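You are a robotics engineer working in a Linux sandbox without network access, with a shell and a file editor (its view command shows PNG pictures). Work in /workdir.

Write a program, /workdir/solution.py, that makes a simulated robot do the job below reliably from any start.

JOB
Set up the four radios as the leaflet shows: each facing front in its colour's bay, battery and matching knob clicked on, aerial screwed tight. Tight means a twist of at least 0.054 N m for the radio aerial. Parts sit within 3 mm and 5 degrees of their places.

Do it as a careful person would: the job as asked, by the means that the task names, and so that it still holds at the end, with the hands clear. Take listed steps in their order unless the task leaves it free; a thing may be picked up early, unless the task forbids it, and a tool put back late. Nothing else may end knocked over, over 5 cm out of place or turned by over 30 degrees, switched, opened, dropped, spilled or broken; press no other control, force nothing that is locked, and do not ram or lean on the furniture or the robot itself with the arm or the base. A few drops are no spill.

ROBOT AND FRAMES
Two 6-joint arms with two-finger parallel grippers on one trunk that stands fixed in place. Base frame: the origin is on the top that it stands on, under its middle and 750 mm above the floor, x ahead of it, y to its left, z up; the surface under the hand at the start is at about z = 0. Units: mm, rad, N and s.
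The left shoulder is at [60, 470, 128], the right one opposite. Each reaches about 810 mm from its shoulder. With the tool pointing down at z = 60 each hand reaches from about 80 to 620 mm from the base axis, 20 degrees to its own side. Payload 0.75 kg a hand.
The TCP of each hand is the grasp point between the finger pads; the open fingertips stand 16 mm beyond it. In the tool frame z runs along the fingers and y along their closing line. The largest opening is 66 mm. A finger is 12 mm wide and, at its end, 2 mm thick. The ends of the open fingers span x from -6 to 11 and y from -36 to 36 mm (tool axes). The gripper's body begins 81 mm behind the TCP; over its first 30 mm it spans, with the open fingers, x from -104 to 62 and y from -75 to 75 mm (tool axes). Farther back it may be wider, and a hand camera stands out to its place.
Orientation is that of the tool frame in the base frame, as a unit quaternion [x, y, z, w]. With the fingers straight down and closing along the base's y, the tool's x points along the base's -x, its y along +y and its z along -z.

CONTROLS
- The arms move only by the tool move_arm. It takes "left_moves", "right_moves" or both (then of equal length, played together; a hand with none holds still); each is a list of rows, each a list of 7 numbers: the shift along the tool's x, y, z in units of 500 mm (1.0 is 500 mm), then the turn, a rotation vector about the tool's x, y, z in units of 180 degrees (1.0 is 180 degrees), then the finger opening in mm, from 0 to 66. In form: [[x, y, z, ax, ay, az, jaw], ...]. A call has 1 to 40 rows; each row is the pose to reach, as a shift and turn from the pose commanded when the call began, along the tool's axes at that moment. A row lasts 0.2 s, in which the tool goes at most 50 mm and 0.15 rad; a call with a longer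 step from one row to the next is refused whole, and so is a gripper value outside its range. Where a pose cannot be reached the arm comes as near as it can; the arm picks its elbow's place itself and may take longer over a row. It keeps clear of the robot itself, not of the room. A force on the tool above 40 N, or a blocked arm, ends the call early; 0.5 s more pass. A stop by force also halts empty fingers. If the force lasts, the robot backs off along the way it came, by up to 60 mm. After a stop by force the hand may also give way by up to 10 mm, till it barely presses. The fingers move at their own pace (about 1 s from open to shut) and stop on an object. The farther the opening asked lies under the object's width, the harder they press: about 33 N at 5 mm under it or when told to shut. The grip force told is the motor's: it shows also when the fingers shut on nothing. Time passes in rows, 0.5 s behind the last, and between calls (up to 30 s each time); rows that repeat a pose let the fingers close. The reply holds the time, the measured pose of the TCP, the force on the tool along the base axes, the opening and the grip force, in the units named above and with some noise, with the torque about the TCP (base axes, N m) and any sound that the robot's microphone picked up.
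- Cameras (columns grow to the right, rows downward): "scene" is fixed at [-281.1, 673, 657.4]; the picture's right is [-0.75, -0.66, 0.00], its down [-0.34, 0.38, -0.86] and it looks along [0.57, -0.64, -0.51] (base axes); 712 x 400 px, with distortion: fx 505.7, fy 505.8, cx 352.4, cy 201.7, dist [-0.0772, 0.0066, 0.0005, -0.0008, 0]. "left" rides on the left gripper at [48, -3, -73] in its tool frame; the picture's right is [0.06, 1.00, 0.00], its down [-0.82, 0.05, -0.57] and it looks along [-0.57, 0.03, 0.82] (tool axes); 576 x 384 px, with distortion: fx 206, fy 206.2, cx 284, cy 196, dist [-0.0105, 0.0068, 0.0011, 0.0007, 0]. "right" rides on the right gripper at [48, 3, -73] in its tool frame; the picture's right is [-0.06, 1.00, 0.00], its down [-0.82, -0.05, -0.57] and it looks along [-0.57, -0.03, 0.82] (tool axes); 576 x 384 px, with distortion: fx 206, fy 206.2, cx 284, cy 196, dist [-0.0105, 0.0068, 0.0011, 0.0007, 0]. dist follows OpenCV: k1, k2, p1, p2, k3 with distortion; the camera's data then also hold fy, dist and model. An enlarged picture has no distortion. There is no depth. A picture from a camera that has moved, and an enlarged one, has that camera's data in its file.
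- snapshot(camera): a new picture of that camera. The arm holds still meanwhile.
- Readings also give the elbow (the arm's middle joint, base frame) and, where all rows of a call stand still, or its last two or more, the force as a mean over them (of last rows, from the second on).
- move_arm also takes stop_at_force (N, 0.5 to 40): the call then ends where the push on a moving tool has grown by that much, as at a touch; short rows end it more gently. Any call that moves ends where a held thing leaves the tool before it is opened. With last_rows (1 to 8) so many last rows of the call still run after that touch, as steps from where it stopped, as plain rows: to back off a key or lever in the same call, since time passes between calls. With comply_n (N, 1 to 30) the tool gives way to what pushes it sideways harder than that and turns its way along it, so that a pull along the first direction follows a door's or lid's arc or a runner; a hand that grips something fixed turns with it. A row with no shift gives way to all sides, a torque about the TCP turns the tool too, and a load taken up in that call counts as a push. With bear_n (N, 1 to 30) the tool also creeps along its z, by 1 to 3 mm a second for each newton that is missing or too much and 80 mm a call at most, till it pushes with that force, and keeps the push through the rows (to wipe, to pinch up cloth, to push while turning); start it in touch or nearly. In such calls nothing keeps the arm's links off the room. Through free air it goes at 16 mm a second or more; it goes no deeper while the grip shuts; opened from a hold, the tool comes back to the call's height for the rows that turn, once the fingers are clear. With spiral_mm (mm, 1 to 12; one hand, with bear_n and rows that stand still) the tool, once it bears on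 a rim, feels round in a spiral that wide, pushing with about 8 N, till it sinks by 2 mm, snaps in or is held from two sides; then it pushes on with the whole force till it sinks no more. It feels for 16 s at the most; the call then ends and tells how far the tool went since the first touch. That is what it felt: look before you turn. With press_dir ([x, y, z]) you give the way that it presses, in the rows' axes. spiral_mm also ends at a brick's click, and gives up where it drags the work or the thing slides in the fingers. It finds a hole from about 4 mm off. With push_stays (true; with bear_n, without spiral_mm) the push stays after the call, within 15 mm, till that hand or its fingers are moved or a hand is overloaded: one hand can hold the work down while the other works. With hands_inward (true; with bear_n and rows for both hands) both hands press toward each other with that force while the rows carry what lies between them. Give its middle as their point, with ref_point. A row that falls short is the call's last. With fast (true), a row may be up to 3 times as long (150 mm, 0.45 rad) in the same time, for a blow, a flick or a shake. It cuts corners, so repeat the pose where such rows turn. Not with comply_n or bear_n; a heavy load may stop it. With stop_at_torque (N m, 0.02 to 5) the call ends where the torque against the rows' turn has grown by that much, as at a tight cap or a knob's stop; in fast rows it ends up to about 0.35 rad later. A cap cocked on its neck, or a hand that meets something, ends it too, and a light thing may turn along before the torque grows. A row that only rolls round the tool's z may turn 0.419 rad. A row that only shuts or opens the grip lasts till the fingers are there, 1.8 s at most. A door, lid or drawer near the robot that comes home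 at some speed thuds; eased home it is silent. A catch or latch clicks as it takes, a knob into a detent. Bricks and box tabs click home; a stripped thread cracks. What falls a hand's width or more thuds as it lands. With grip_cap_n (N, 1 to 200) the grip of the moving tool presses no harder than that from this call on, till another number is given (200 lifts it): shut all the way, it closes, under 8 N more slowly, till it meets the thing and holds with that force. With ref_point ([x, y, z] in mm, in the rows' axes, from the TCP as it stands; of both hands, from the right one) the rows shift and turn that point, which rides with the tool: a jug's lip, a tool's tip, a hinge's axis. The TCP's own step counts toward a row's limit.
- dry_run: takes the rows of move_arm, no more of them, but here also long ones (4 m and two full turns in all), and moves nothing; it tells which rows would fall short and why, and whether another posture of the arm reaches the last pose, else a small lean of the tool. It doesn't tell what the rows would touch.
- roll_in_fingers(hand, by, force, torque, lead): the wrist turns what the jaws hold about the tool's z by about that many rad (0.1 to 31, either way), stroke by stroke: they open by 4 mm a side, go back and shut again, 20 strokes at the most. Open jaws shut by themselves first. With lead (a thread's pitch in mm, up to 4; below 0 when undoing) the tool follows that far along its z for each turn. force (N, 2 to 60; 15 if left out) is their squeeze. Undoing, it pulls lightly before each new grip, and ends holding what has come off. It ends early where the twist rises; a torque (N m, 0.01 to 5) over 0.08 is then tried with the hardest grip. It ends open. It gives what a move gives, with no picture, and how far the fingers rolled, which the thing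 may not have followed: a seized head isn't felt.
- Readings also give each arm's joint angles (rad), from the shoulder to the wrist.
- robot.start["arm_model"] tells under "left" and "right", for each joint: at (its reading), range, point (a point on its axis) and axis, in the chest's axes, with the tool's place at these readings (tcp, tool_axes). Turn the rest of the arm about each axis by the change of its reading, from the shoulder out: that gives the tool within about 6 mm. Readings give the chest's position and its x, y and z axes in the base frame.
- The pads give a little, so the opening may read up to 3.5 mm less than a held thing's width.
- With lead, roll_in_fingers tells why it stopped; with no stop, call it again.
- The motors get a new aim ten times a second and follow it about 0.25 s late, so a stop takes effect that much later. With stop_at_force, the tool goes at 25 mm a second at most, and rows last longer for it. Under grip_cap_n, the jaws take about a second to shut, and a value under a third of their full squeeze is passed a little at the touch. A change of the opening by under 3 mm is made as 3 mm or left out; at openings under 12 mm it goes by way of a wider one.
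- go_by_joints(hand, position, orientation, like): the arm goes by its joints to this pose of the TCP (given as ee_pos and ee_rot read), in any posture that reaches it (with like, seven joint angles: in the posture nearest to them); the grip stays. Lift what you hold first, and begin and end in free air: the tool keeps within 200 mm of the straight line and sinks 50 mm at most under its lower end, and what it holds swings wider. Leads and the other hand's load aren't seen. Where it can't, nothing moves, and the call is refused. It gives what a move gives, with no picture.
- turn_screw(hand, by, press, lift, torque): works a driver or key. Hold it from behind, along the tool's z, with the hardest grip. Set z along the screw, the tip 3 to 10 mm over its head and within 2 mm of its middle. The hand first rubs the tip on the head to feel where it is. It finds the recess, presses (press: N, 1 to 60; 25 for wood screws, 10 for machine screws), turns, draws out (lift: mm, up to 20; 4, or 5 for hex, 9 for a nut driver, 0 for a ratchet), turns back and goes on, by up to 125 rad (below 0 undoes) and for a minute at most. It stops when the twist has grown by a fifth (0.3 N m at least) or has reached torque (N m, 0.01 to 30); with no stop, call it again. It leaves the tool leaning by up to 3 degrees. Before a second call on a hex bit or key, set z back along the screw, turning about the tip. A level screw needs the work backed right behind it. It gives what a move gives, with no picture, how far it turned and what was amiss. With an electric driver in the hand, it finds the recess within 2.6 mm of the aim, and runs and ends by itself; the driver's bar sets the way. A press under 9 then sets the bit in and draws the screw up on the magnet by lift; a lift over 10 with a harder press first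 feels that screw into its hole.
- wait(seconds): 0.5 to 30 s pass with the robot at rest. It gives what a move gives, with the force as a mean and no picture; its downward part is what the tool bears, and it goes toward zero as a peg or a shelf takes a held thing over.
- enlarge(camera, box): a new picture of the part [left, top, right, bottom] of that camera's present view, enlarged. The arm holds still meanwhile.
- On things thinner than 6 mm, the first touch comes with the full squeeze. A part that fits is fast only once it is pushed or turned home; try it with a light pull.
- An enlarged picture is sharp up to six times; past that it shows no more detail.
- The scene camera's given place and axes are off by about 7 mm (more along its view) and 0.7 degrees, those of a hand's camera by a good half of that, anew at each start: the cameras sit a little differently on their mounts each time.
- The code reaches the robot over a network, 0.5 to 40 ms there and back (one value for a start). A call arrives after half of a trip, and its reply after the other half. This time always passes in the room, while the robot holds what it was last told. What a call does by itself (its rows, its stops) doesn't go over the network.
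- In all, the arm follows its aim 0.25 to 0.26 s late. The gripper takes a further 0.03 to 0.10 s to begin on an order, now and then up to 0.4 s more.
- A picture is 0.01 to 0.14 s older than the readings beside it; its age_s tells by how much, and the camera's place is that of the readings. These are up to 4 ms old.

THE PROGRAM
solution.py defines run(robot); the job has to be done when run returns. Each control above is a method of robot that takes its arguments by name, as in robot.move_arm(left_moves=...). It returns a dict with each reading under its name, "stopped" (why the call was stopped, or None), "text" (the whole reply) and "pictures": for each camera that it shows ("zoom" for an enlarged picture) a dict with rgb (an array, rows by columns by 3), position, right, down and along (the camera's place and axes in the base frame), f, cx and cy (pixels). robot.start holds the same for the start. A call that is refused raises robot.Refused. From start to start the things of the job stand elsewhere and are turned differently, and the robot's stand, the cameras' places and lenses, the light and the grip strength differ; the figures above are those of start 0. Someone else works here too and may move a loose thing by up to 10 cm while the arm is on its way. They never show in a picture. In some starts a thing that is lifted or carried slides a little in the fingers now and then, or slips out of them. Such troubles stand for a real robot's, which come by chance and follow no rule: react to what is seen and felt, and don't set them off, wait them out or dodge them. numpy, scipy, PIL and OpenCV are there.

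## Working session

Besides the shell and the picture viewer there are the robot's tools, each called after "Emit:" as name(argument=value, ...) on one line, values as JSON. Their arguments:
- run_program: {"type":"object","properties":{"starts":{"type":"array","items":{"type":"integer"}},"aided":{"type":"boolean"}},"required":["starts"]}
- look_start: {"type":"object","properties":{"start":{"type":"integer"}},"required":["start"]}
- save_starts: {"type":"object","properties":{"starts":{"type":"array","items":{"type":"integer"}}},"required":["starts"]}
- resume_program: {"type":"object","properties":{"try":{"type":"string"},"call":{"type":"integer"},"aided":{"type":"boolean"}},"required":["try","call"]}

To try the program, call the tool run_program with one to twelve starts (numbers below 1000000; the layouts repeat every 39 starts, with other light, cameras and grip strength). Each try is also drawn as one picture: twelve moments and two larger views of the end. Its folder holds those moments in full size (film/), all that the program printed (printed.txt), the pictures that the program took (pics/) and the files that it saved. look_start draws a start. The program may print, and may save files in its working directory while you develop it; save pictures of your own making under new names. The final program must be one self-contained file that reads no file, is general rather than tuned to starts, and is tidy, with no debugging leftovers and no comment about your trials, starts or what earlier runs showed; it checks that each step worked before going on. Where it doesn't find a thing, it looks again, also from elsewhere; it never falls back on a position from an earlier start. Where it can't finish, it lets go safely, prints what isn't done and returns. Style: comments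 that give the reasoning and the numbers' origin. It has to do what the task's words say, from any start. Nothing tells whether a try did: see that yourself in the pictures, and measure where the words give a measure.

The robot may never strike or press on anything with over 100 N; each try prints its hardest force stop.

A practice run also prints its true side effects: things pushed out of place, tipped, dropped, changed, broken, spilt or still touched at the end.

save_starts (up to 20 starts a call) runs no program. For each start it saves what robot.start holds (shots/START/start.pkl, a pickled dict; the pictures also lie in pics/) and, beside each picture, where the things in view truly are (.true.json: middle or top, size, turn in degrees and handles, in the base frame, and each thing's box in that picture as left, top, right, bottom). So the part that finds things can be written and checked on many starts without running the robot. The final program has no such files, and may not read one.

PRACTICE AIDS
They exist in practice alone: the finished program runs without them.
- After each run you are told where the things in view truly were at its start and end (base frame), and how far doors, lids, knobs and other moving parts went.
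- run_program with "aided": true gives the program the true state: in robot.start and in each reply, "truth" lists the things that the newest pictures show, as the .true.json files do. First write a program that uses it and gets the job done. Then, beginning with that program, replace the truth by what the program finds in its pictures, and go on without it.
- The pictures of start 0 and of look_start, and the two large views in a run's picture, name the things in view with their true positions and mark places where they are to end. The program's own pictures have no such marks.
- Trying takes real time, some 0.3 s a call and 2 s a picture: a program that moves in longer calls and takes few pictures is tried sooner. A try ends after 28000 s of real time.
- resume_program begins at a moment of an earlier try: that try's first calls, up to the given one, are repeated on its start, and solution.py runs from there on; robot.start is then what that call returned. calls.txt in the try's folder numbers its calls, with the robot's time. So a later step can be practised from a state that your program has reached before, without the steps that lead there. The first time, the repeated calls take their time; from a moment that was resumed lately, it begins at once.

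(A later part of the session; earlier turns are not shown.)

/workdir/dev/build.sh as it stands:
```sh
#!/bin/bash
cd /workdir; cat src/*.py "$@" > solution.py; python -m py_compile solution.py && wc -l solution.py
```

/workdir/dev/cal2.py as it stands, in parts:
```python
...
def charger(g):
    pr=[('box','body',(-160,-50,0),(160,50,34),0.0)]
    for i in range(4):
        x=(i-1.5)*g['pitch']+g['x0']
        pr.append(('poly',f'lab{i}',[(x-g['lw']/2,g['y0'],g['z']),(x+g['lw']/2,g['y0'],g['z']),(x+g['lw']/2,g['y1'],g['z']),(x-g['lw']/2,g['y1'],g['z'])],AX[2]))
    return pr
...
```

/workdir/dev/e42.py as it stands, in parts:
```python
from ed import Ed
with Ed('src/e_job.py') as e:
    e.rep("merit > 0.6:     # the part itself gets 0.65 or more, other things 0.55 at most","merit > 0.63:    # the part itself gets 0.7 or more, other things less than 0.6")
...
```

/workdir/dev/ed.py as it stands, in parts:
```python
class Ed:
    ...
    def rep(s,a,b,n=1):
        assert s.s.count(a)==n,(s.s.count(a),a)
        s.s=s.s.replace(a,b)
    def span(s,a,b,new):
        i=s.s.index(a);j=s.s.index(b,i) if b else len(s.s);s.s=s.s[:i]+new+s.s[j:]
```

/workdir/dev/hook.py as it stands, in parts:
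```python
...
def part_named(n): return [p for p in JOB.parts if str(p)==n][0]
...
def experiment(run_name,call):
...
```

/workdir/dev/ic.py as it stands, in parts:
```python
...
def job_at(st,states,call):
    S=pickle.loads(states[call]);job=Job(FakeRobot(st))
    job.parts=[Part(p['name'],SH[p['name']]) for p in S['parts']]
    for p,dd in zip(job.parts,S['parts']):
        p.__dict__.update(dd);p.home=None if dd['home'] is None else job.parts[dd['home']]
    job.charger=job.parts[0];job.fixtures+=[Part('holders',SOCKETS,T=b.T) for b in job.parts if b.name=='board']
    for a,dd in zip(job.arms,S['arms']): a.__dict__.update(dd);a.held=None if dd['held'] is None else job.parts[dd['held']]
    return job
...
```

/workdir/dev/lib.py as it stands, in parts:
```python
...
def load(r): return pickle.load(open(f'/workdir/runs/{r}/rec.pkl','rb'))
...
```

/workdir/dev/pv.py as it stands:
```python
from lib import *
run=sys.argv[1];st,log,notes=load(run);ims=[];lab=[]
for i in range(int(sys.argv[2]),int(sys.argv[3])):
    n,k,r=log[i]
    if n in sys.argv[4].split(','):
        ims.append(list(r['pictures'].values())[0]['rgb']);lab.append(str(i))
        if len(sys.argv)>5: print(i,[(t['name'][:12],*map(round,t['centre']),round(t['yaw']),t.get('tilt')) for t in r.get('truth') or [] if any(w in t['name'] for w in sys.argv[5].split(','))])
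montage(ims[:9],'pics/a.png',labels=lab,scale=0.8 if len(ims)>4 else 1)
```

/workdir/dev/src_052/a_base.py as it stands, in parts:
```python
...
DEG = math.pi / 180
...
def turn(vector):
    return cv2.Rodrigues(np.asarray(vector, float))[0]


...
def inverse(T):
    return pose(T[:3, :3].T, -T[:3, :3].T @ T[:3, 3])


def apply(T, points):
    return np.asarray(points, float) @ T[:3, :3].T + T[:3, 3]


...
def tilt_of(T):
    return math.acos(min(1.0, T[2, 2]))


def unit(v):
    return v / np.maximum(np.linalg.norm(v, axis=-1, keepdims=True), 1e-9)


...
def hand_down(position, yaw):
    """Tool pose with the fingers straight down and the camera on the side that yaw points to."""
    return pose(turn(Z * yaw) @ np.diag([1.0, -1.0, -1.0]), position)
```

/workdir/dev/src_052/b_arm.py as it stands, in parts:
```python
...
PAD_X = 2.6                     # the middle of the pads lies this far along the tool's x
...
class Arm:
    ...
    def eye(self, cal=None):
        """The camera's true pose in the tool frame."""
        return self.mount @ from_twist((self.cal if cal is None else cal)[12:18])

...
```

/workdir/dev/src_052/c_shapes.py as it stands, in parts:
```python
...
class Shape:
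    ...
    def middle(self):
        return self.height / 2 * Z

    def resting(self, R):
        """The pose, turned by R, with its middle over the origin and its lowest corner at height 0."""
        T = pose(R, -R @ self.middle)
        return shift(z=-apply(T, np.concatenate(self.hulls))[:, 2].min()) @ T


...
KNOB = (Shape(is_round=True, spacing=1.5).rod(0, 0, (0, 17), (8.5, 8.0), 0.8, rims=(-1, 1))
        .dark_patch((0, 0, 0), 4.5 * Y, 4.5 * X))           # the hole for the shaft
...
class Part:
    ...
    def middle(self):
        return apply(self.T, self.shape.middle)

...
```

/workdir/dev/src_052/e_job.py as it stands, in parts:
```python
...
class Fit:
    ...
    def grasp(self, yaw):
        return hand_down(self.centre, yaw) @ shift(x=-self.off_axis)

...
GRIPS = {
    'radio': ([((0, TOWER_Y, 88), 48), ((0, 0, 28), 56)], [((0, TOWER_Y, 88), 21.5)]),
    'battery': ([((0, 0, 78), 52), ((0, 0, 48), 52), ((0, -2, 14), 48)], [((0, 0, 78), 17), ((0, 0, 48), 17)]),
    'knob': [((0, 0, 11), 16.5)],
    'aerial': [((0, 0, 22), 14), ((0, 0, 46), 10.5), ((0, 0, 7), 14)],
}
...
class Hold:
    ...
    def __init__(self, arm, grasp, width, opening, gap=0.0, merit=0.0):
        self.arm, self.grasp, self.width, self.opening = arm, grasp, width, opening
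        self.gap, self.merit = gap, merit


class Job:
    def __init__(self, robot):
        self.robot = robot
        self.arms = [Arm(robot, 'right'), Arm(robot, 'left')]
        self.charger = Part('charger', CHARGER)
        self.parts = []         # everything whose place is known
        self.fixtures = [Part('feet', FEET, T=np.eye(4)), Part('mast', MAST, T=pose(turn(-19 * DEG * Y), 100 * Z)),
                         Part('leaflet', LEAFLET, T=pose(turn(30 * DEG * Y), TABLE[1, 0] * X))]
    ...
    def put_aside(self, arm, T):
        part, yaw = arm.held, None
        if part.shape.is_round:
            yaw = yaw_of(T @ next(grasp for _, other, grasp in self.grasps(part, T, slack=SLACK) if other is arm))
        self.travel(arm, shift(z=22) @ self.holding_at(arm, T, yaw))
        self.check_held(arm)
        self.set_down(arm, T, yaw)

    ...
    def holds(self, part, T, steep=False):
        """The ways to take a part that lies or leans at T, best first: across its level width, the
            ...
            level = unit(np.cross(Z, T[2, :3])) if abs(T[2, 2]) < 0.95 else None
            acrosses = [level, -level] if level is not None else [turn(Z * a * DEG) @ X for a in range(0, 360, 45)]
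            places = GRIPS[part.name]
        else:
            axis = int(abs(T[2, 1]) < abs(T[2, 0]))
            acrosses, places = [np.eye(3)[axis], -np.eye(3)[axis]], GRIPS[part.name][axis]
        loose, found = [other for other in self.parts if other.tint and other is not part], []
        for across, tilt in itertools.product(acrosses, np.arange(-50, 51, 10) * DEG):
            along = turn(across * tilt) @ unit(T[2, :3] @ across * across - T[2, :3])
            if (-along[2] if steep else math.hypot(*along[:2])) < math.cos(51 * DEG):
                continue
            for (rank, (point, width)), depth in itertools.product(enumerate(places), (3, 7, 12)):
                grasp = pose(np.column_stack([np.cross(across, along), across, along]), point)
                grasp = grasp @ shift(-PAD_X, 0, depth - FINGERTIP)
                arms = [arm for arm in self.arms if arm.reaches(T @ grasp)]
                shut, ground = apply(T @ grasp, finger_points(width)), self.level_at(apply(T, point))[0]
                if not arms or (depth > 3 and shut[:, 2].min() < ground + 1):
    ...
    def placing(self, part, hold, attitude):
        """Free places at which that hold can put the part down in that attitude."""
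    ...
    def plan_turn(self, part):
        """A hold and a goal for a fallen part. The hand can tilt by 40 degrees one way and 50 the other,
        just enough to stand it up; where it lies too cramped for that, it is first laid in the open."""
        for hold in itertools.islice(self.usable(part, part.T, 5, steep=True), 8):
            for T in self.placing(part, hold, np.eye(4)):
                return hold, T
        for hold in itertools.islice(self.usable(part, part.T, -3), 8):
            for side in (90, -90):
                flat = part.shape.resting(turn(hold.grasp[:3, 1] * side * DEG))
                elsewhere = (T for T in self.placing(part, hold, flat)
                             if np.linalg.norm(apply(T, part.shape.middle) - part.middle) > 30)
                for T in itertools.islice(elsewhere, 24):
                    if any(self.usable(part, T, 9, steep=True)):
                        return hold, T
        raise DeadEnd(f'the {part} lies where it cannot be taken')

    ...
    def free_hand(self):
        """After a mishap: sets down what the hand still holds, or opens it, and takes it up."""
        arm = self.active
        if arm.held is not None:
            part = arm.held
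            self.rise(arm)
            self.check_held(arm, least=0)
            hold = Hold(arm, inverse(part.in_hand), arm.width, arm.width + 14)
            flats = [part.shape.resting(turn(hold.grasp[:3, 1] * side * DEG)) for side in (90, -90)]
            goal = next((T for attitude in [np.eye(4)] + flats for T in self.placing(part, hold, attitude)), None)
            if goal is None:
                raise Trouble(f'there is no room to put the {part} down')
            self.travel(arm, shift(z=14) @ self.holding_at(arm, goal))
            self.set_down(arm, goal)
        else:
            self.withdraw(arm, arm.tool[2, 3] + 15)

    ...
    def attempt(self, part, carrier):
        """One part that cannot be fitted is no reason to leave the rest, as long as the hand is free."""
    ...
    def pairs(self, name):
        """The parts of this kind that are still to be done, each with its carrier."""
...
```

```bash
cd /workdir; python dev/events.py 053 14 | cut -c1-220; cat dev/hc.py dev/ic.py
```

```text
== 053_start166 done 16 spirals 6 pushes 8 calls 918
   71 !! move_arm ['heard: thud', 'stopped in row 7 (right hand): the held thing left the tool; the commanded pose is now the measured one']
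   71 MISHAP the red radio is not in the fingers any more __init__ dropped
   71 SLID red crew radio 127 at [ 373. -312.   63.] tilt 0
   108 FOUND AGAIN red radio [ 374.4 -316.4 62.2] tilt 0 yaw -89 buried 0.0
   108 IDENT 4 views merit 0.79 [ 374.5 -316.1 64.6] tilt 0
   203 SLID yellow crew radio 5 at [270.  32. 191.] tilt 1
   693 MOVED red crew radio [341.   1.  66.] -> [341.   2.  70.] yaw 155.0 tilt 1
   772 MOVED radio battery [265.  23.  76.] -> [264.  24.  70.] yaw 155.0 tilt 1
   772 MOVED yellow channel knob [262.  49. 128.] -> [259.  49. 124.] yaw -143.0 tilt 1
   772 MOVED yellow crew radio [270.  33.  66.] -> [269.  34.  71.] yaw 155.0 tilt 1
== 053_start167 done 16 spirals 7 pushes 8 calls 1006
   516 !! move_arm ['heard: thud', 'stopped in row 13 (right hand): the held thing left the tool; the commanded pose is now the measured one']
   516 MISHAP the blue knob is not in the fingers any more __init__ dropped
   516 MOVED blue channel knob [ 210. -321.   18.] -> [140. -57.   9.] yaw -81.0 tilt 0
   552 FOUND AGAIN blue knob [145.2 -57.4 8.5] tilt 0 yaw -1 buried 0.0
   552 IDENT 3 views merit 0.91 [145.2 -57.4 9.1] tilt 0
== 053_start168 done 16 spirals 8 pushes 8 calls 834
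   72 SLID red crew radio 5 at [347.   3. 190.] tilt 10
   73 SLID red crew radio 7 at [354.   7. 103.] tilt 3
   268 SLID radio battery 11 at [275. -10. 177.] tilt 2
   420 SLID green channel knob 6 at [183.  18. 146.] tilt 1
   459 SLID blue channel knob 5 at [108.  19. 158.] tilt 1
   739 MOVED red channel knob [342.  18. 119.] -> [344.  14. 121.] yaw 69.0 tilt 2
== 053_start169 done 16 spirals 11 pushes 8 calls 955
   72 SLID red crew radio 5 at [126.  28. 186.] tilt 1
   73 SLID red crew radio 5 at [128.  31.  92.] tilt 1
   815 MOVED yellow channel knob [212.  62. 127.] -> [208.  59. 123.] yaw 52.0 tilt 3
== 053_start170 done 16 spirals 7 pushes 8 calls 874
== 053_start171 done 16 spirals 9 pushes 9 calls 1069
   453 !! move_arm ['heard: thud']
   459 MISHAP the green knob is not where it was __init__ secure
   484 FOUND AGAIN green knob [182.8 65.8 43.7] tilt 87 yaw -37 buried 0.0
   484 IDENT 3 views merit 0.80 [182.8 65.8 43.7] tilt 87
   489 TURN green knob left merit 10.3 open 23.5 pick z [-4.1 -4.9 -7.7] x up -0.64 goal [ 93.1 260. 8.4] tilt 90 z [ 4.8 -3.5 -8. ]
   532 TURN green knob left merit 14.9 open 30.5 pick z [-5.2 3.8 -7.7] x up 0.64 goal [280. 120. 0.] tilt 0 z [-4.5 -6.2 -6.4]
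   561 SLID green channel knob 5 at [279. 119. 146.] tilt 1
   831 MOVED red channel knob [261. -91. 119.] -> [257. -91. 120.] yaw -12.0 tilt 2
== 053_start172 done 16 spirals 6 pushes 8 calls 886
   71 SLID red crew radio 7 at [147.  42. 190.] tilt 1
   643 MOVED green channel knob [294. -61. 119.] -> [297. -57. 121.] yaw -139.0 tilt 3
   809 MOVED red channel knob [303.  94. 122.] -> [303.  99. 121.] yaw -48.0 tilt 3
== 053_start173 done 16 spirals 7 pushes 8 calls 859
   307 SLID radio battery 5 at [177. -34. 180.] tilt 1
   695 MOVED blue crew radio [160. -20.  66.] -> [159. -21.  70.] yaw -143.0 tilt 1
== 053_start174 done 15 spirals 3 pushes 7 calls 983
   181 SLID yellow crew radio 5 at [272. -22. 189.] tilt 5
   306 SLID radio battery 7 at [253. -28. 176.] tilt 1
   564 SLID blue channel knob 100 at [164.  46.  60.] tilt 11
   565 !! move_arm ['heard: thud', 'stopped in row 1 (left hand): the held thing left the tool; the commanded pose is now the measured one']
   565 MISHAP the blue knob is not in the fingers any more __init__ dropped
   565 MOVED blue channel knob [165.  45.  13.] -> [250.  90.   9.] yaw -33.0 tilt 91
   597 FOUND AGAIN blue knob [260. 85.6 10.7] tilt 88 yaw -29 buried 0.0
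   597 IDENT 4 views merit 0.93 [260. 85.6 10.7] tilt 88
   597 MISHAP the blue knob lies where it cannot be taken plan_turn g
   600 MISHAP the blue knob could not be fitted; the blue knob is not in the fingers any more; the blue knob lies where it cannot be taken install _install
   979 MISHAP the blue knob lies where it cannot be taken plan_turn g
   982 MISHAP the blue knob could not be fitted; the blue knob lies where it cannot be taken install _install
== 053_start175 done 16 spirals 8 pushes 8 calls 925
   551 MOVED red channel knob [223. 294.  18.] -> [268. 256.  18.] yaw -54.0 tilt 0
   552 MISHAP the red knob is not where it was __init__ pick
   574 FOUND AGAIN red knob [281.1 249.8 17.5] tilt 0 yaw 1 buried 0.0
   574 IDENT 4 views merit 0.92 [281.1 249.8 18.3] tilt 0
   585 MOVED red channel knob [268. 256.  18.] -> [272. 254.  18.] yaw -53.0 tilt 0
== 053_start195 done 16 spirals 4 pushes 8 calls 916
== 053_start196 done 16 spirals 2 pushes 8 calls 864
   794 MOVED red channel knob [258.  44. 122.] -> [258.  48. 121.] yaw 67.0 tilt 2
from ic import *
import time
def case(run,call,name,near):
    d='/workdir/runs/'+run;st,log,_=load(run);states=pickle.load(open(d+'/states.pkl','rb'))[1]
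    job=job_at(st,states,call);part=min((p for p in job.parts if p.name==name),key=lambda p:np.linalg.norm(p.middle[:2]-near))
    job.is_allowed=lambda *a:True
    print(run,part.middle)
    for steep in (True,False):
        for h in job.holds(part,part.T,steep)[:6]: print('  ',steep,h.arm.side,'gap %.1f merit %.1f'%(h.gap,h.merit),h.width,h.opening,apply(h.grasp,(PAD_X,0,13)).round(),(part.T@h.grasp)[:3,2])
    t=time.time()
    try: h,T=job.plan_turn(part);print('  plan',h.gap,apply(h.grasp,(PAD_X,0,13)).round(),T[:3,3],tilt_of(T)/DEG,time.time()-t)
    except Trouble as e: print('  ',e)
case('048_start158',626,'battery',(219,333));case('048_start165',1149,'aerial',(275,-391));case('048_start163',1786,'aerial',(55,90))
# close-view cases (true and false) from runs with IDENT lines
from lib import *
import re
def job_at(st,states,call):
    S=pickle.loads(states[call]);job=Job(FakeRobot(st))
    job.parts=[Part(p['name'],SH[p['name']]) for p in S['parts']]
    for p,dd in zip(job.parts,S['parts']):
        p.__dict__.update(dd);p.home=None if dd['home'] is None else job.parts[dd['home']]
    job.charger=job.parts[0];job.fixtures+=[Part('holders',SOCKETS,T=b.T) for b in job.parts if b.name=='board']
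    for a,dd in zip(job.arms,S['arms']): a.__dict__.update(dd);a.held=None if dd['held'] is None else job.parts[dd['held']]
    return job
def view_at(job,log,i):
    n,k,r=log[i];a=job.arms[k['camera']=='left']
    j=max(j for j in range(i) if log[j][0]=='move_arm' and k['camera']+'_moves' in log[j][1]);a.take_readings(log[j][2])
    return View(a,list(r['pictures'].values())[0])
def icases(pat):
    for d in sorted(glob.glob(f'/workdir/runs/{pat}*')):
        run=os.path.basename(d);st,log,_=load(run);states=pickle.load(open(d+'/states.pkl','rb'))[1];lost=None
        for line in open(d+'/log.txt'):
            m=re.match(r'\[(\d+)\] +MISHAP the (.*) is not where',line)
            if m:
                c=int(m.group(1))-1;job=job_at(st,states,c)
                j=max(j for j in range(c+1) if log[j][0]=='move_arm');side='left' if 'left_moves' in log[j][1] else 'right'
                lost=min((i for i,p in enumerate(job.parts) if str(p)==m.group(2)),key=lambda i:(job.parts[i].in_hand is None)*np.linalg.norm(job.parts[i].T[:2,3]-log[j][2][side+'_ee_pos'][:2]))
            m=re.match(r'\[(\d+)\] +IDENT (\d) views merit (\S+)',line)
            if m:
                c=int(m.group(1));job=job_at(st,states,c-1);idx=[i for i in range(c) if log[i][0]=='enlarge'][-int(m.group(2)):]
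                V=[view_at(job,log,i) for i in idx];part=job.parts[lost]
                if len(V)<2: continue
                A=np.zeros((3,3));b=np.zeros(3)
                for v in V:
                    r=unit(v.T[:3,:3]@np.r_[(v.size/2-v.centre)/v.focal,1]);P=np.eye(3)-np.outer(r,r);A+=P;b+=P@v.T[:3,3]
                mid=np.linalg.solve(A,b);truth=None
                for t in log[idx[0]][2]['truth']+log[idx[-1]][2]['truth']:
                    if part.name in t['name'].split()[-1] and (part.colour or '') in t['name'] and np.linalg.norm(t['centre']-mid)<45:
                        if not any(np.linalg.norm(o.middle-t['centre'])<22 for o in job.parts if o is not part and o.name==part.name): truth=t
                yield f'{run}.{c}',job,part,V,mid,truth,float(m.group(3))
def all_cases():
    import lc
    for name,job,part,far,near,t in lc.cases():
        if len(near)>1:
            job.fixtures+=[Part('holders',SOCKETS,T=b.T) for b in job.parts if b.name=='board' and len(job.fixtures)<4]
            rng=np.random.default_rng(len(name)+int(abs(t['centre'][0])));yield name,job,part,near,np.array(t['centre'])+rng.uniform(-1,1,3)*(6 if part.shape.is_round else 16),t,0
    yield from icases('031')
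    for p in os.environ.get('MORE','').split(): yield from icases(p)
if __name__=='__main__':
    for name,job,part,V,mid,t,m in all_cases(): print(name,part,len(V),mid.round(),t and (np.round(t['centre']),t['tilt']),m)
```

View /workdir/runs/053_start174/film.png

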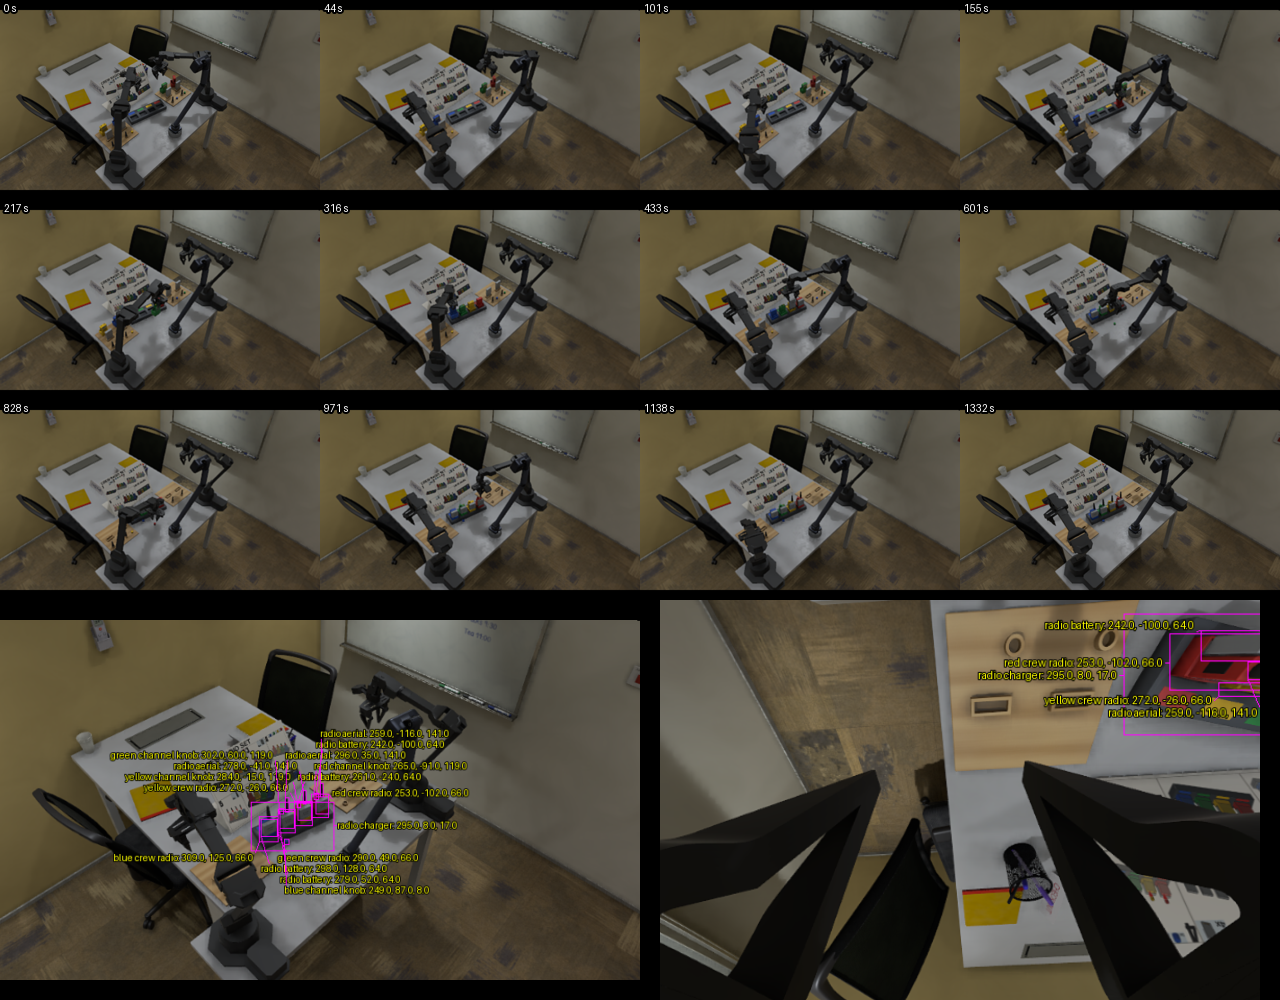

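```bash
cd /workdir/dev; cat > hc2.py <<'E'
from ic import *
import time
def case(run,call,name,near):
    d='/workdir/runs/'+run;st,log,_=load(run);states=pickle.load(open(d+'/states.pkl','rb'))[1]
    job=job_at(st,states,call);part=min((p for p in job.parts if p.name==name),key=lambda p:np.linalg.norm(p.middle[:2]-near))
    job.is_allowed=lambda *a:True
    print(run,part.middle,'in charger',apply(inverse(job.charger.T),part.middle),'axis',(inverse(job.charger.T)@part.T)[:3,2])
    for steep in (True,False):
        for h in job.holds(part,part.T,steep)[:6]: print('  ',steep,h.arm.side,'gap %.1f merit %.1f'%(h.gap,h.merit),h.width,h.opening,apply(h.grasp,(PAD_X,0,13)).round(),(part.T@h.grasp)[:3,2])
    t=time.time()
    try: h,T=job.plan_turn(part);print('  plan',h.gap,apply(h.grasp,(PAD_X,0,13)).round(),T[:3,3],tilt_of(T)/DEG,time.time()-t)
    except Trouble as e: print('  ',e)
    return job,part
if __name__=='__main__':
    np.set_printoptions(precision=2,suppress=True)
    case('053_start174',598,'knob',(260,85))
E
python hc2.py; cat ../src/c_shapes.py
```

```text
053_start174 [259.95  85.56  10.66] in charger [65.01 63.94  9.33] axis [ 0.94 -0.34  0.03]
   False left gap -7.9 merit -1.8 16.5 30.5 [ 3.  1. 14.] [ 0.43  0.63 -0.64]
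   False left gap -8.1 merit -3.0 16.5 30.5 [ 0.  0. 11.] [ 0.43  0.63 -0.64]
   False left gap -7.9 merit -3.6 16.5 23.5 [ 3.  1. 14.] [ 0.43  0.63 -0.64]
   False left gap -8.3 merit -3.9 16.5 30.5 [ 3.  1. 14.] [ 0.43  0.63 -0.64]
   False left gap -6.7 merit -4.0 16.5 23.5 [ 3.  1. 14.] [ 0.43  0.63 -0.64]
   False left gap -7.8 merit -4.3 16.5 30.5 [ 0.  0. 11.] [ 0.43  0.63 -0.64]
   the blue knob lies where it cannot be taken

# ---------------------------------------------------------------- the parts' shapes

class Shape:
    """A part in its own frame (origin under its middle, front toward -y): solids, which hide things
    and must not be hit, and short pieces of edge, which are looked for in pictures."""

    def __init__(self, tint=None, is_round=False, spacing=2.5):
        self.tint, self.is_round, self.spacing = tint, is_round, spacing
        self.boxes, self.rods = [], []
        self.edges = np.zeros((0, 14))      # centre, direction, the two faces' normals, rounding, side
        self.hulls = []                     # each solid's corners
        self.telltale = None

    def add_edge(self, centres, direction, normal1, normal2, rounding, side=0):
        count = len(centres)
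        columns = [np.broadcast_to(v, (count, 3)) for v in (centres, direction, normal1, normal2)]
        columns += [np.broadcast_to(v, count) for v in (rounding, side)]
        self.edges = np.r_[self.edges, np.column_stack(columns)]

    def steps(self, start, end):
        return np.linspace(start, end, max(3, int(np.linalg.norm(np.subtract(end, start)) / self.spacing)))

    def box(self, low, high, rounding, open_end=0):
        """open_end -1 or 1: the bottom or top runs into another solid and shows no edge."""
        low, high = np.array(low, float), np.array(high, float)
        self.boxes.append((low, high, rounding))
        self.hulls.append(np.array(list(itertools.product(*zip(low, high)))))
        middle, half = (low + high) / 2, (high - low) / 2 - rounding
        for a, b, c in ((X, Y, Z), (Y, Z, X), (Z, X, Y)):
            for n1, n2 in itertools.product((b, -b), (c, -c)):
                if open_end == 0 or (n1 + n2)[2] != open_end:
                    corner, along = middle + (n1 + n2) * half, a * (half - 1)
                    self.add_edge(self.steps(corner - along, corner + along), a, n1, n2, rounding)
        return self

    def rod(self, x, y, heights, radii, rounding, rims):
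        """An upright, slightly tapered cylinder; rims tells which of bottom (-1) and top (1) show."""
        self.rods.append((np.array([x, y]), heights, radii, rounding))
        self.hulls.append(np.array([(x, y, z) + turn(Z * angle * DEG) @ X * radius
                                    for z, radius in zip(heights, radii) for angle in range(0, 360, 45)]))
        angles = np.linspace(0, 2 * math.pi, int(5 * max(radii)), endpoint=False)
        out = np.c_[np.cos(angles), np.sin(angles), 0 * angles]
        for end, z, radius in zip((-1, 1), heights, radii):
            if end in rims:
                self.add_edge((x, y, z - end * rounding) + out * (radius - rounding), np.cross(Z, out),
                              out, end * Z, rounding)
        axis = self.steps((x, y, heights[0] + rounding + 0.5), (x, y, heights[1] - rounding - 0.5))
        for side in (-1, 1):
            self.add_edge(axis, Z, 0 * Z, 0 * Z, np.interp(axis[:, 2], heights, radii), side)
        return self

    def mark(self, left, right, front, back, z):
        """A rectangle on a top face: a label, or the rim of a hole."""
        corners = np.array([(left, front, z), (right, front, z), (right, back, z), (left, back, z)], float)
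        for a, b in zip(corners, np.roll(corners, -1, 0)):
            along = unit(b - a)
            self.add_edge(self.steps(a + along, b - along), along, Z, Z, 0.0)
        return self

    def dark_patch(self, middle, first, second):
        """A patch with something dark in it, which tells that face from the opposite one."""
        self.telltale = middle + lattice(1, 0.1, first, second), unit(np.cross(first, second))
        return self

    def outline(self, eye):
        """The edges as seen from eye: points, directions, outward normals, and which are silhouette.
        A rounded edge shows where the line of sight grazes it, or along its middle between two lit faces."""
        centre, along, n1, n2 = (self.edges[:, k:k + 3] for k in (0, 3, 6, 9))
        radius, side = self.edges[:, 12], self.edges[:, 13]
        sight = eye - centre
        sight -= along * np.sum(sight * along, 1)[:, None]
        lit1, lit2 = np.sum(sight * n1, 1) > radius, np.sum(sight * n2, 1) > radius
        aside = np.cross(along, unit(sight))
        aside *= np.where(side != 0, side, np.sign(np.sum(aside * (n1 + n2), 1)))[:, None]
        near = np.minimum(radius / np.maximum(np.linalg.norm(sight, axis=1), 1e-6), 1)[:, None]
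        silhouette = ~(lit1 & lit2)
        out = np.where(silhouette[:, None], near * unit(sight) + np.sqrt(1 - near ** 2) * aside, unit(n1 + n2))
        seen = lit1 | lit2 | ((side != 0) & (near[:, 0] < 0.8))
        return (centre + radius[:, None] * out)[seen], along[seen], out[seen], silhouette[seen]

    def hides(self, points, eye, margin=0.0):
        """Which lines from points to eye pass through the solids, grown by margin."""
        way = eye - points
        way = np.where(np.abs(way) < 1e-9, 1e-9, way)
        first, hidden = 0.3 / np.linalg.norm(way, axis=1), np.zeros(len(points), bool)
        for low, high, rounding in self.boxes:
            inset = 0.6 + 0.3 * rounding - margin
            a, b = (low + inset - points) / way, (high - inset - points) / way
            hidden |= np.maximum(np.minimum(a, b).max(1), first) < np.minimum(np.maximum(a, b).min(1), 1)
        for centre, heights, radii, rounding in self.rods:
            inset = 0.6 + 0.3 * rounding - margin
            off, flat = points[:, :2] - centre, np.sum(way[:, :2] ** 2, 1)
            middle = -np.sum(off * way[:, :2], 1) / flat
            half = np.sqrt(np.maximum(middle ** 2 - (np.sum(off ** 2, 1) - (min(radii) - inset) ** 2) / flat, 0))
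            a, b = ((z - points[:, 2]) / way[:, 2] for z in (heights[0] + inset, heights[1] - inset))
            enter = np.maximum.reduce([middle - half, np.minimum(a, b), first])
            hidden |= enter < np.minimum(np.minimum(middle + half, np.maximum(a, b)), 1)
        return hidden

    def distance(self, points):
        """From each point to the nearest solid."""
        gaps = [np.maximum(low - points, points - high) for low, high, _ in self.boxes]
        gaps += [np.c_[np.linalg.norm(points[:, :2] - centre, axis=1) - max(radii),
                       np.maximum(heights[0] - points[:, 2], points[:, 2] - heights[1])]
                 for centre, heights, radii, _ in self.rods]
        return np.min([np.linalg.norm(np.maximum(g, 0), axis=1) + np.minimum(g.max(1), 0) for g in gaps], 0)

    @property
    def height(self):
        return max(hull[:, 2].max() for hull in self.hulls)

    @property
    def middle(self):
        return self.height / 2 * Z

    def resting(self, R):
        """The pose, turned by R, with its middle over the origin and its lowest corner at height 0."""
        T = pose(R, -R @ self.middle)
        return shift(z=-apply(T, np.concatenate(self.hulls))[:, 2].min()) @ T


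# All sizes were measured by fitting these shapes to enlarged pictures of the parts.
COLOURS = ('red', 'yellow', 'green', 'blue')    # the labels, from left to right as on the leaflet
BAY_X = (-117.0, -39.0, 39.0, 117.0)
BAY_Y, BAY_FLOOR, CHARGER_TOP, LABEL_Y = 14.0, 12.0, 34.0, -31.0
BOARD_TOP = 9.0
TOWER_TOP, TOWER_Y, SLEEVE_TOP = 98.0, -9.0, 42.0
STUD, SHAFT = (-12.8, TOWER_Y), (13.2, TOWER_Y)     # for the aerial and the knob
STUD_TOP, SHAFT_TOP = 104.5, 106.5

CHARGER = Shape(spacing=4.0).box((-160, -50, 0), (160, 50, CHARGER_TOP), 0.0, open_end=-1)
for x_bay in BAY_X:
    CHARGER.mark(x_bay - 26, x_bay + 26, LABEL_Y - 11, LABEL_Y + 11, CHARGER_TOP + 0.2)

RADIO = (Shape().box((-28, -20, 0), (28, 20, SLEEVE_TOP), 0.7)
         .box((-24, -19.8, SLEEVE_TOP - 4), (24, 1.7, TOWER_TOP), 2.0, open_end=-1)
         .rod(*STUD, (TOWER_TOP, STUD_TOP), (3, 3), 0.6, rims=(1,))
         .rod(*SHAFT, (TOWER_TOP, SHAFT_TOP), (3, 3), 0.6, rims=(1,)))
BATTERY = (Shape('grey').box((-26, -8.5, 35.5), (26, 8.5, 92), 1.8)
           .box((-24, -8.5, 0), (24, 5, 38.5), 1.0, open_end=1)
           .dark_patch((0, 8.5, 66), 13 * Z, 17 * X))       # the lettering on its back
KNOB = (Shape(is_round=True, spacing=1.5).rod(0, 0, (0, 17), (8.5, 8.0), 0.8, rims=(-1, 1))
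        .dark_patch((0, 0, 0), 4.5 * Y, 4.5 * X))           # the hole for the shaft
AERIAL = (Shape('black', is_round=True, spacing=1.5).rod(0, 0, (0, 30), (7, 7), 0.5, rims=(-1,))
          .rod(0, 0, (36, 62), (5.4, 4.8), 1.9, rims=(1,)))
BOARD = Shape().box((-120, -110, 0), (120, 110, BOARD_TOP), 1.5)
# On a board, each battery's holder lies so from an aerial's ring; the battery's contacts face the rings.
RING_X, RING_Y, HOLDER_HEIGHT = (-89.0, 31.0), -72.0, 13.5
HOLDERS = (('aerial', AERIAL, (0.0, 0.0)), ('battery', BATTERY, (29.0, 74.0)))
SOCKETS = Shape()
for x_ring in RING_X:
    SOCKETS.rod(x_ring, RING_Y, (0, BOARD_TOP + HOLDER_HEIGHT), (12, 12), 0.0, rims=())
    SOCKETS.box((x_ring, RING_Y + 61, 0), (x_ring + 58, RING_Y + 84, BOARD_TOP + HOLDER_HEIGHT), 0.0)
# What the hands have to keep away from besides: the feet of the arms and of the mast, the mast, which
# leans back by 19 degrees, and the leaflet, which leans away by 30 from where the work area ends.
TABLE = np.array([(-50, -490), (435, 490)])
MAST = Shape(spacing=100).rod(0, 0, (0, 600), (25, 25), 0.0, rims=())
FEET = Shape().rod(0, 0, (0, 105), (50, 50), 0.0, rims=())
for y_foot in (-470, 470):
    FEET.rod(60, y_foot, (0, 12), (104, 104), 0.0, rims=()).rod(60, y_foot, (0, 160), (68, 68), 0.0, rims=())
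LEAFLET = Shape(spacing=100).box((0, -500, 0), (100, 500, 280), 0.0)


class Part:
    """A thing in the room. While it is held, in_hand is its pose in the tool frame."""

    def __init__(self, name, shape, colour=None, T=None):
        self.name, self.shape, self.colour, self.T = name, shape, colour, T
        self.tint = colour or shape.tint
        self.in_hand = None
        self.buried = 0.0       # so much of its foot is hidden in a holder
        self.home = None        # once it is fitted: the part that carries it
        self.turned = 0.0       # an aerial's way down its thread
        self.tried = []         # arms and tool poses with which it could not be taken where it is
        self.is_done = False

    @property
    def middle(self):
        return apply(self.T, self.shape.middle)

    def __str__(self):
        return f'{self.colour} {self.name}' if self.colour else self.name
```

```bash
cd /workdir/dev; sed -n '/^\[54[0-9]\]/,/^\[600\]/p' ../runs/053_start174/log.txt | cut -c1-200 | head -70; python pv.py 053_start174 585 597 enlarge
```

```text
[543]      landed [-0.1  0.9  0.7] [-0.  -0.6 -0.1] F [-0.3 -3.3  2.7]
[553]     sight 109 blue knob  sup 1.00 n 78 d [-0.5 -0.1  0.4 -0.  -0.   0. ]
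[560]     glide [-0.3  0.7 -1. ] [-0.  -0.3  0.3] [ 0.2 -0.8  1.1]
[563]     sight 110 blue knob held sup 0.62 n 79 d [ 0.4 -1.1  0.1  0.3 -0.   0. ]
[563]   picked True left blue knob w 15.5 [ 2.5  0.1 19.7]
[565]   !! move_arm ['heard: thud', 'stopped in row 1 (left hand): the held thing left the tool; the commanded pose is now the measured one']
[565]   MISHAP the blue knob is not in the fingers any more __init__ dropped
[578]      not allowed [179.9  58.6 265.3] [  0.   0. -10.]
[579]      not allowed [241.   88.  174.3] [ 2.6 -0.  -9.7]
[580]      not allowed [242.2  78.8 174.3] [ 2.3  1.1 -9.7]
[597]   IDENT 4 views merit 0.93 [260.   85.6  10.7] tilt 88
[597]   FOUND AGAIN blue knob [260.   85.6  10.7] tilt 88 yaw -29 buried 0.0
[597]   MISHAP the blue knob lies where it cannot be taken plan_turn g
[600]   MISHAP the blue knob could not be fitted; the blue knob is not in the fingers any more; the blue knob lies where it cannot be taken install _install
```

View /workdir/pics/a.png

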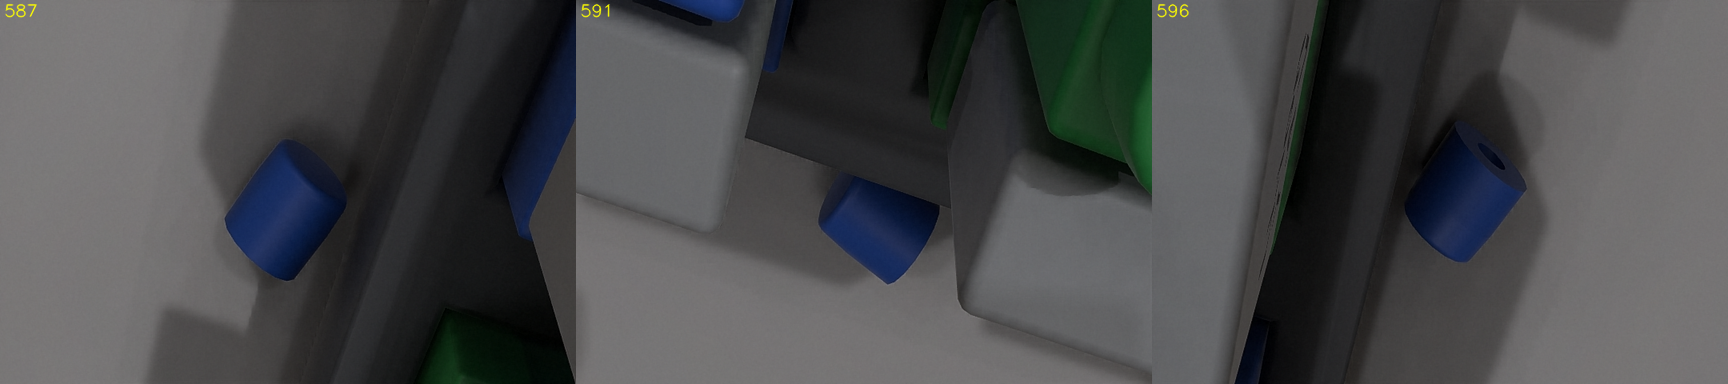

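```bash
cd /workdir/dev; cat > e1.py <<'E'
from ed import Ed
with Ed('src/e_job.py') as e:
    e.span('''        if part.shape.is_round:
            level = unit(np.cross(Z, T[2, :3]))''','''            along = turn(across * tilt)''','''        if not part.shape.is_round:
            axis = int(abs(T[2, 1]) < abs(T[2, 0]))
            lines = [(np.eye(3)[axis], GRIPS[part.name][axis])]
        elif abs(T[2, 2]) < 0.95:
            lines = [(unit(np.cross(Z, T[2, :3])), GRIPS[part.name])]
        else:
            lines = [(turn(Z * angle * DEG) @ X, GRIPS[part.name]) for angle in range(0, 180, 45)]
        if part.name == 'knob' and abs(T[2, 2]) < 0.3:      # one that has rolled against a wall has its ends free
            lines.append((Z, [(KNOB.middle, KNOB.height)]))
        loose, found = [other for other in self.parts if other.tint and other is not part], []
        for (line, places), sign, tilt in itertools.product(lines, (1, -1), np.arange(-50, 51, 10) * DEG):
            across = sign * line
''')
    e.rep('''        self.gap, self.merit = gap, merit

''','''        self.gap, self.merit = gap, merit

    def flats(self, shape):
        """The attitudes in which this hold can lay a part down, with the closing line level."""
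        closing = self.grasp[:3, 1]
        if abs(closing[2]) > 0.7:       # held by its ends
            return [shape.resting((hand_down(Z, 0) @ inverse(self.grasp))[:3, :3])]
        return [shape.resting(turn(closing * side * DEG)) for side in (90, -90)]

''')
    e.rep('''            for side in (90, -90):
                flat = part.shape.resting(turn(hold.grasp[:3, 1] * side * DEG))
''','''            for flat in hold.flats(part.shape):
''')
    e.rep('''            flats = [part.shape.resting(turn(hold.grasp[:3, 1] * side * DEG)) for side in (90, -90)]
            goal = next((T for attitude in [np.eye(4)] + flats for T in self.placing(part, hold, attitude)), None)
''','''            ways = [np.eye(4)] + hold.flats(part.shape)
            goal = next((T for attitude in ways for T in self.placing(part, hold, attitude)), None)
''')
E
python e1.py; ./build.sh dev/hook.py; cat lib.py | head -30; python hc2.py; python hc.py
```

```text
2257 solution.py
import pickle,sys,glob,os
sys.path.insert(0,'/workdir/dev')
from mont import montage
for _f in sorted(glob.glob('/workdir/src/*.py')): exec(compile(open(_f).read(),_f,'exec'))
np.set_printoptions(suppress=True,linewidth=220,precision=2)
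def load(r): return pickle.load(open(f'/workdir/runs/{r}/rec.pkl','rb'))
class FakeRobot:
    def __init__(s,st): s.start=st
def draw(view,pts,col=(255,0,255),im=None,k=1):
    if im is None: im=cv2.resize(np.clip(view.image*150,0,255).astype(np.uint8),None,fx=k,fy=k,interpolation=cv2.INTER_CUBIC)
    for u,v in pts:
        if -5<u<view.size[0]+5 and -5<v<view.size[1]+5: cv2.circle(im,(int(round(((u+.5)*k-.5)*16)),int(round(((v+.5)*k-.5)*16))),9,col,-1,cv2.LINE_AA,4)
    return im
def overlay(view,items,others=(),k=1):
    im=draw(view,[],k=k)
    for part,T in items:
        P=view.outline(part,T,others)[0];draw(view,view.pixels(apply(T,P)),im=im,k=k)
    return im
def truth_of(st,log):
    th={}
    for r in [st]+[l[2] for l in log]:
        for t in r.get('truth') or []: th.setdefault((t['name'],round(t['centre'][0]/20),round(t['centre'][1]/20)),t)
    return list(th.values())
SH=dict(radio=RADIO,battery=BATTERY,knob=KNOB,aerial=AERIAL,charger=CHARGER,board=BOARD)
def revive(st,log,n):
    arm=Arm(FakeRobot(st),n['side']);arm.cal=n['cal'];arm.white=n['white'];arm.q=n['q'];arm.width=n['width']
    v=View(arm,list(log[n['idx']][2]['pictures'].values())[0]);p=Part(n['name'],SH[n['name']],n['colour'],n['T']);p.buried=n['buried']
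    O=[]
    for a,c,T,h in n['others']: o=Part(a,SH[a],c,T);o.in_hand=h;O.append(o)
    return v,p,O
053_start174 [259.95  85.56  10.66] in charger [65.01 63.94  9.33] axis [ 0.94 -0.34  0.03]
   False left gap 2.8 merit 7.8 17.0 31.0 [0. 0. 8.] [ 0.64 -0.42 -0.64]
   False left gap 2.5 merit 7.4 17.0 31.0 [0. 0. 8.] [ 0.54 -0.34 -0.77]
   False left gap 4.0 merit 7.2 17.0 24.0 [0. 0. 8.] [ 0.64 -0.42 -0.64]
   False left gap 2.4 merit 7.2 17.0 31.0 [0. 0. 8.] [ 0.43 -0.26 -0.87]
   False left gap 3.7 merit 6.9 17.0 24.0 [0. 0. 8.] [ 0.54 -0.34 -0.77]
   False left gap 3.6 merit 6.6 17.0 24.0 [0. 0. 8.] [ 0.43 -0.26 -0.87]
  plan 2.7747528575584965 [0. 0. 8.] [197.36 100.75   8.37] 90.0 1.7074015140533447
048_start158 [219.21 332.89  28.27]
   True left gap 14.5 merit 14.8 52 66 [ 0.  0. 78.] [ 0.64  0.33 -0.7 ]
   True left gap 11.4 merit 13.1 52 59 [ 0.  0. 78.] [ 0.64  0.33 -0.7 ]
   True left gap 8.4 merit 11.6 52 59 [ 0.  0. 78.] [ 0.67  0.46 -0.58]
   True left gap 5.5 merit 10.5 52 66 [ 0.  0. 78.] [ 0.67  0.46 -0.58]
   False left gap 12.7 merit 15.2 52 66 [ 0. -4. 78.] [ 0.34 -0.25 -0.91]
   False left gap 12.7 merit 15.2 52 66 [ 0. -4. 78.] [ 0.34 -0.25 -0.91]
   False left gap 14.5 merit 14.8 52 66 [ 0.  0. 78.] [ 0.64  0.33 -0.7 ]
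   False left gap 14.4 merit 14.7 52 66 [ 0.  0. 78.] [ 0.59  0.19 -0.79]
   False left gap 14.2 merit 14.6 52 66 [ 0.  0. 78.] [ 0.52  0.05 -0.85]
   False left gap 14.2 merit 14.4 52 66 [ 0.  0. 78.] [ 0.44 -0.1  -0.89]
  plan 14.529472025711396 [ 0.  0. 78.] [100. 255.   0.] 0.0 1.0820801258087158
048_start165 [ 275.56 -391.22   18.06]
   False right gap 9.6 merit 12.2 10.5 24.5 [ 0.  0. 46.] [-0.29 -0.18 -0.94]
   False right gap 9.1 merit 11.5 10.5 24.5 [ 0.  0. 46.] [-0.15 -0.09 -0.98]
   False right gap 7.5 merit 10.9 10.5 24.5 [-3. -3. 47.] [-0.15 -0.09 -0.98]
   False right gap 10.5 merit 10.8 10.5 17.5 [ 0.  0. 46.] [-0.29 -0.18 -0.94]
   False right gap 9.9 merit 10.6 10.5 17.5 [ 0.  0. 46.] [-0.15 -0.09 -0.98]
   False right gap 8.5 merit 10.2 10.5 17.5 [-3. -3. 47.] [-0.15 -0.09 -0.98]
  plan 9.587562632109396 [ 0.  0. 46.] [ 123.73 -134.64    6.99] 89.99999999999999 2.585810422897339
048_start163 [54.8  90.18  7.87]
   True left gap 12.3 merit 14.9 14 28 [ 0.  0. 22.] [ 0.47 -0.43 -0.77]
   True left gap 20.6 merit 13.5 14 28 [ 0.  0. 22.] [ 0.57 -0.52 -0.64]
   True left gap 12.3 merit 13.1 14 21 [ 0.  0. 22.] [ 0.47 -0.43 -0.77]
   True left gap 29.9 merit 12.9 10.5 24.5 [ 0.  0. 46.] [ 0.47 -0.43 -0.77]
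   True left gap 8.8 merit 12.4 14 28 [ 0.  0. 22.] [ 0.47 -0.43 -0.77]
   True left gap 20.6 merit 11.7 14 21 [ 0.  0. 22.] [ 0.57 -0.52 -0.64]
   False left gap 12.3 merit 14.9 14 28 [ 0.  0. 22.] [ 0.47 -0.43 -0.77]
   False left gap 20.6 merit 13.5 14 28 [ 0.  0. 22.] [ 0.57 -0.52 -0.64]
   False left gap 12.3 merit 13.1 14 21 [ 0.  0. 22.] [ 0.47 -0.43 -0.77]
   False left gap 29.9 merit 12.9 10.5 24.5 [ 0.  0. 46.] [ 0.47 -0.43 -0.77]
   False left gap 19.9 merit 12.8 10.5 24.5 [ 0.  0. 46.] [ 0.37 -0.34 -0.87]
   False left gap 8.8 merit 12.4 14 28 [ 0.  0. 22.] [ 0.47 -0.43 -0.77]
  plan 12.315637878633595 [ 0.  0. 22.] [130. 165.   0.] 0.0 1.112741231918335
```

```bash
cd /workdir/dev; cat > x17.py <<'E'
@experiment('053_start174',597)
def _x(job,arm):
    p=part_named('blue knob')
    st,states=_pk.load(open('/workdir/runs/053_start174/states.pkl','rb'));S=_pk.loads(states[598])
    p.T=[d for d in S['parts'] if d['name']=='knob' and d['colour']=='blue'][0]['T']
    job.attempt(*job.pairs('knob')[0]);print(p,p.is_done)
E
./build.sh dev/hook.py dev/x17.py; sed -n 595,602p ../runs/053_start174/calls.txt | cut -c1-150
```

```text
2263 solution.py
595 774.1 s move_arm
596 775.3 s move_arm
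597 775.3 s enlarge
598 785.9 s move_arm
599 787.9 s move_arm
600 788.8 s move_arm
601 789.1 s dry_run
602 790.9 s dry_run
```

Emit:
resume_program(try="053_start174", call=597, aided=true)

```text
start 174: the program ran to its end; ended at 988 s after 178 calls; force stops 0; side effects: none; picture: runs/054_start174/film.png
truly, at the start (base frame, mm): radio charger middle [295.0, 8.0, 17.0], turned 76.0 degrees; red crew radio middle [365.0, -386.0, 63.0], turned -39.0 degrees; yellow crew radio middle [367.0, 372.0, 63.0], turned -90.0 degrees; green crew radio middle [368.0, -267.0, 63.0], turned -98.0 degrees; blue crew radio middle [367.0, 252.0, 63.0], turned -90.0 degrees; radio battery middle [297.0, -372.0, 55.0], turned -90.0 degrees; radio aerial middle [223.0, -344.0, 40.0], turned -90.0 degrees; radio battery middle [297.0, 372.0, 55.0], turned -90.0 degrees; yellow channel knob middle [223.0, 224.0, 18.0], turned -90.0 degrees; radio aerial middle [223.0, 400.0, 40.0], turned -90.0 degrees; radio battery middle [297.0, -252.0, 55.0], turned -90.0 degrees; green channel knob middle [220.0, -378.0, 18.0], turned -111.0 degrees; radio aerial middle [223.0, -224.0, 40.0], turned -90.0 degrees; radio battery middle [297.0, 252.0, 55.0], turned -90.0 degrees; blue channel knob middle [223.0, -280.0, 18.0], turned -90.0 degrees; radio aerial middle [223.0, 280.0, 40.0], turned -90.0 degrees
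truly, at the end (base frame, mm): radio charger middle [295.0, 8.0, 17.0], turned 76.0 degrees; red crew radio middle [254.0, -102.0, 66.0], turned 76.0 degrees; yellow crew radio middle [272.0, -27.0, 66.0], turned 76.0 degrees; green crew radio middle [291.0, 49.0, 66.0], turned 76.0 degrees; blue crew radio middle [310.0, 125.0, 66.0], turned 77.0 degrees; radio battery middle [261.0, -24.0, 64.0], turned 76.0 degrees; radio aerial middle [223.0, -344.0, 40.0], turned -90.0 degrees; radio battery middle [299.0, 128.0, 64.0], turned 76.0 degrees; yellow channel knob middle [223.0, 224.0, 18.0], turned -90.0 degrees; radio aerial middle [223.0, 400.0, 40.0], turned -90.0 degrees; radio battery middle [242.0, -100.0, 64.0], turned 76.0 degrees; green channel knob middle [303.0, 60.0, 119.0], turned 133.0 degrees; radio aerial middle [223.0, -224.0, 40.0], turned -90.0 degrees; radio battery middle [280.0, 52.0, 64.0], turned 76.0 degrees; blue channel knob middle [322.0, 136.0, 119.0], turned -150.0 degrees; radio aerial middle [223.0, 280.0, 40.0], turned -90.0 degrees
blue knob True
```

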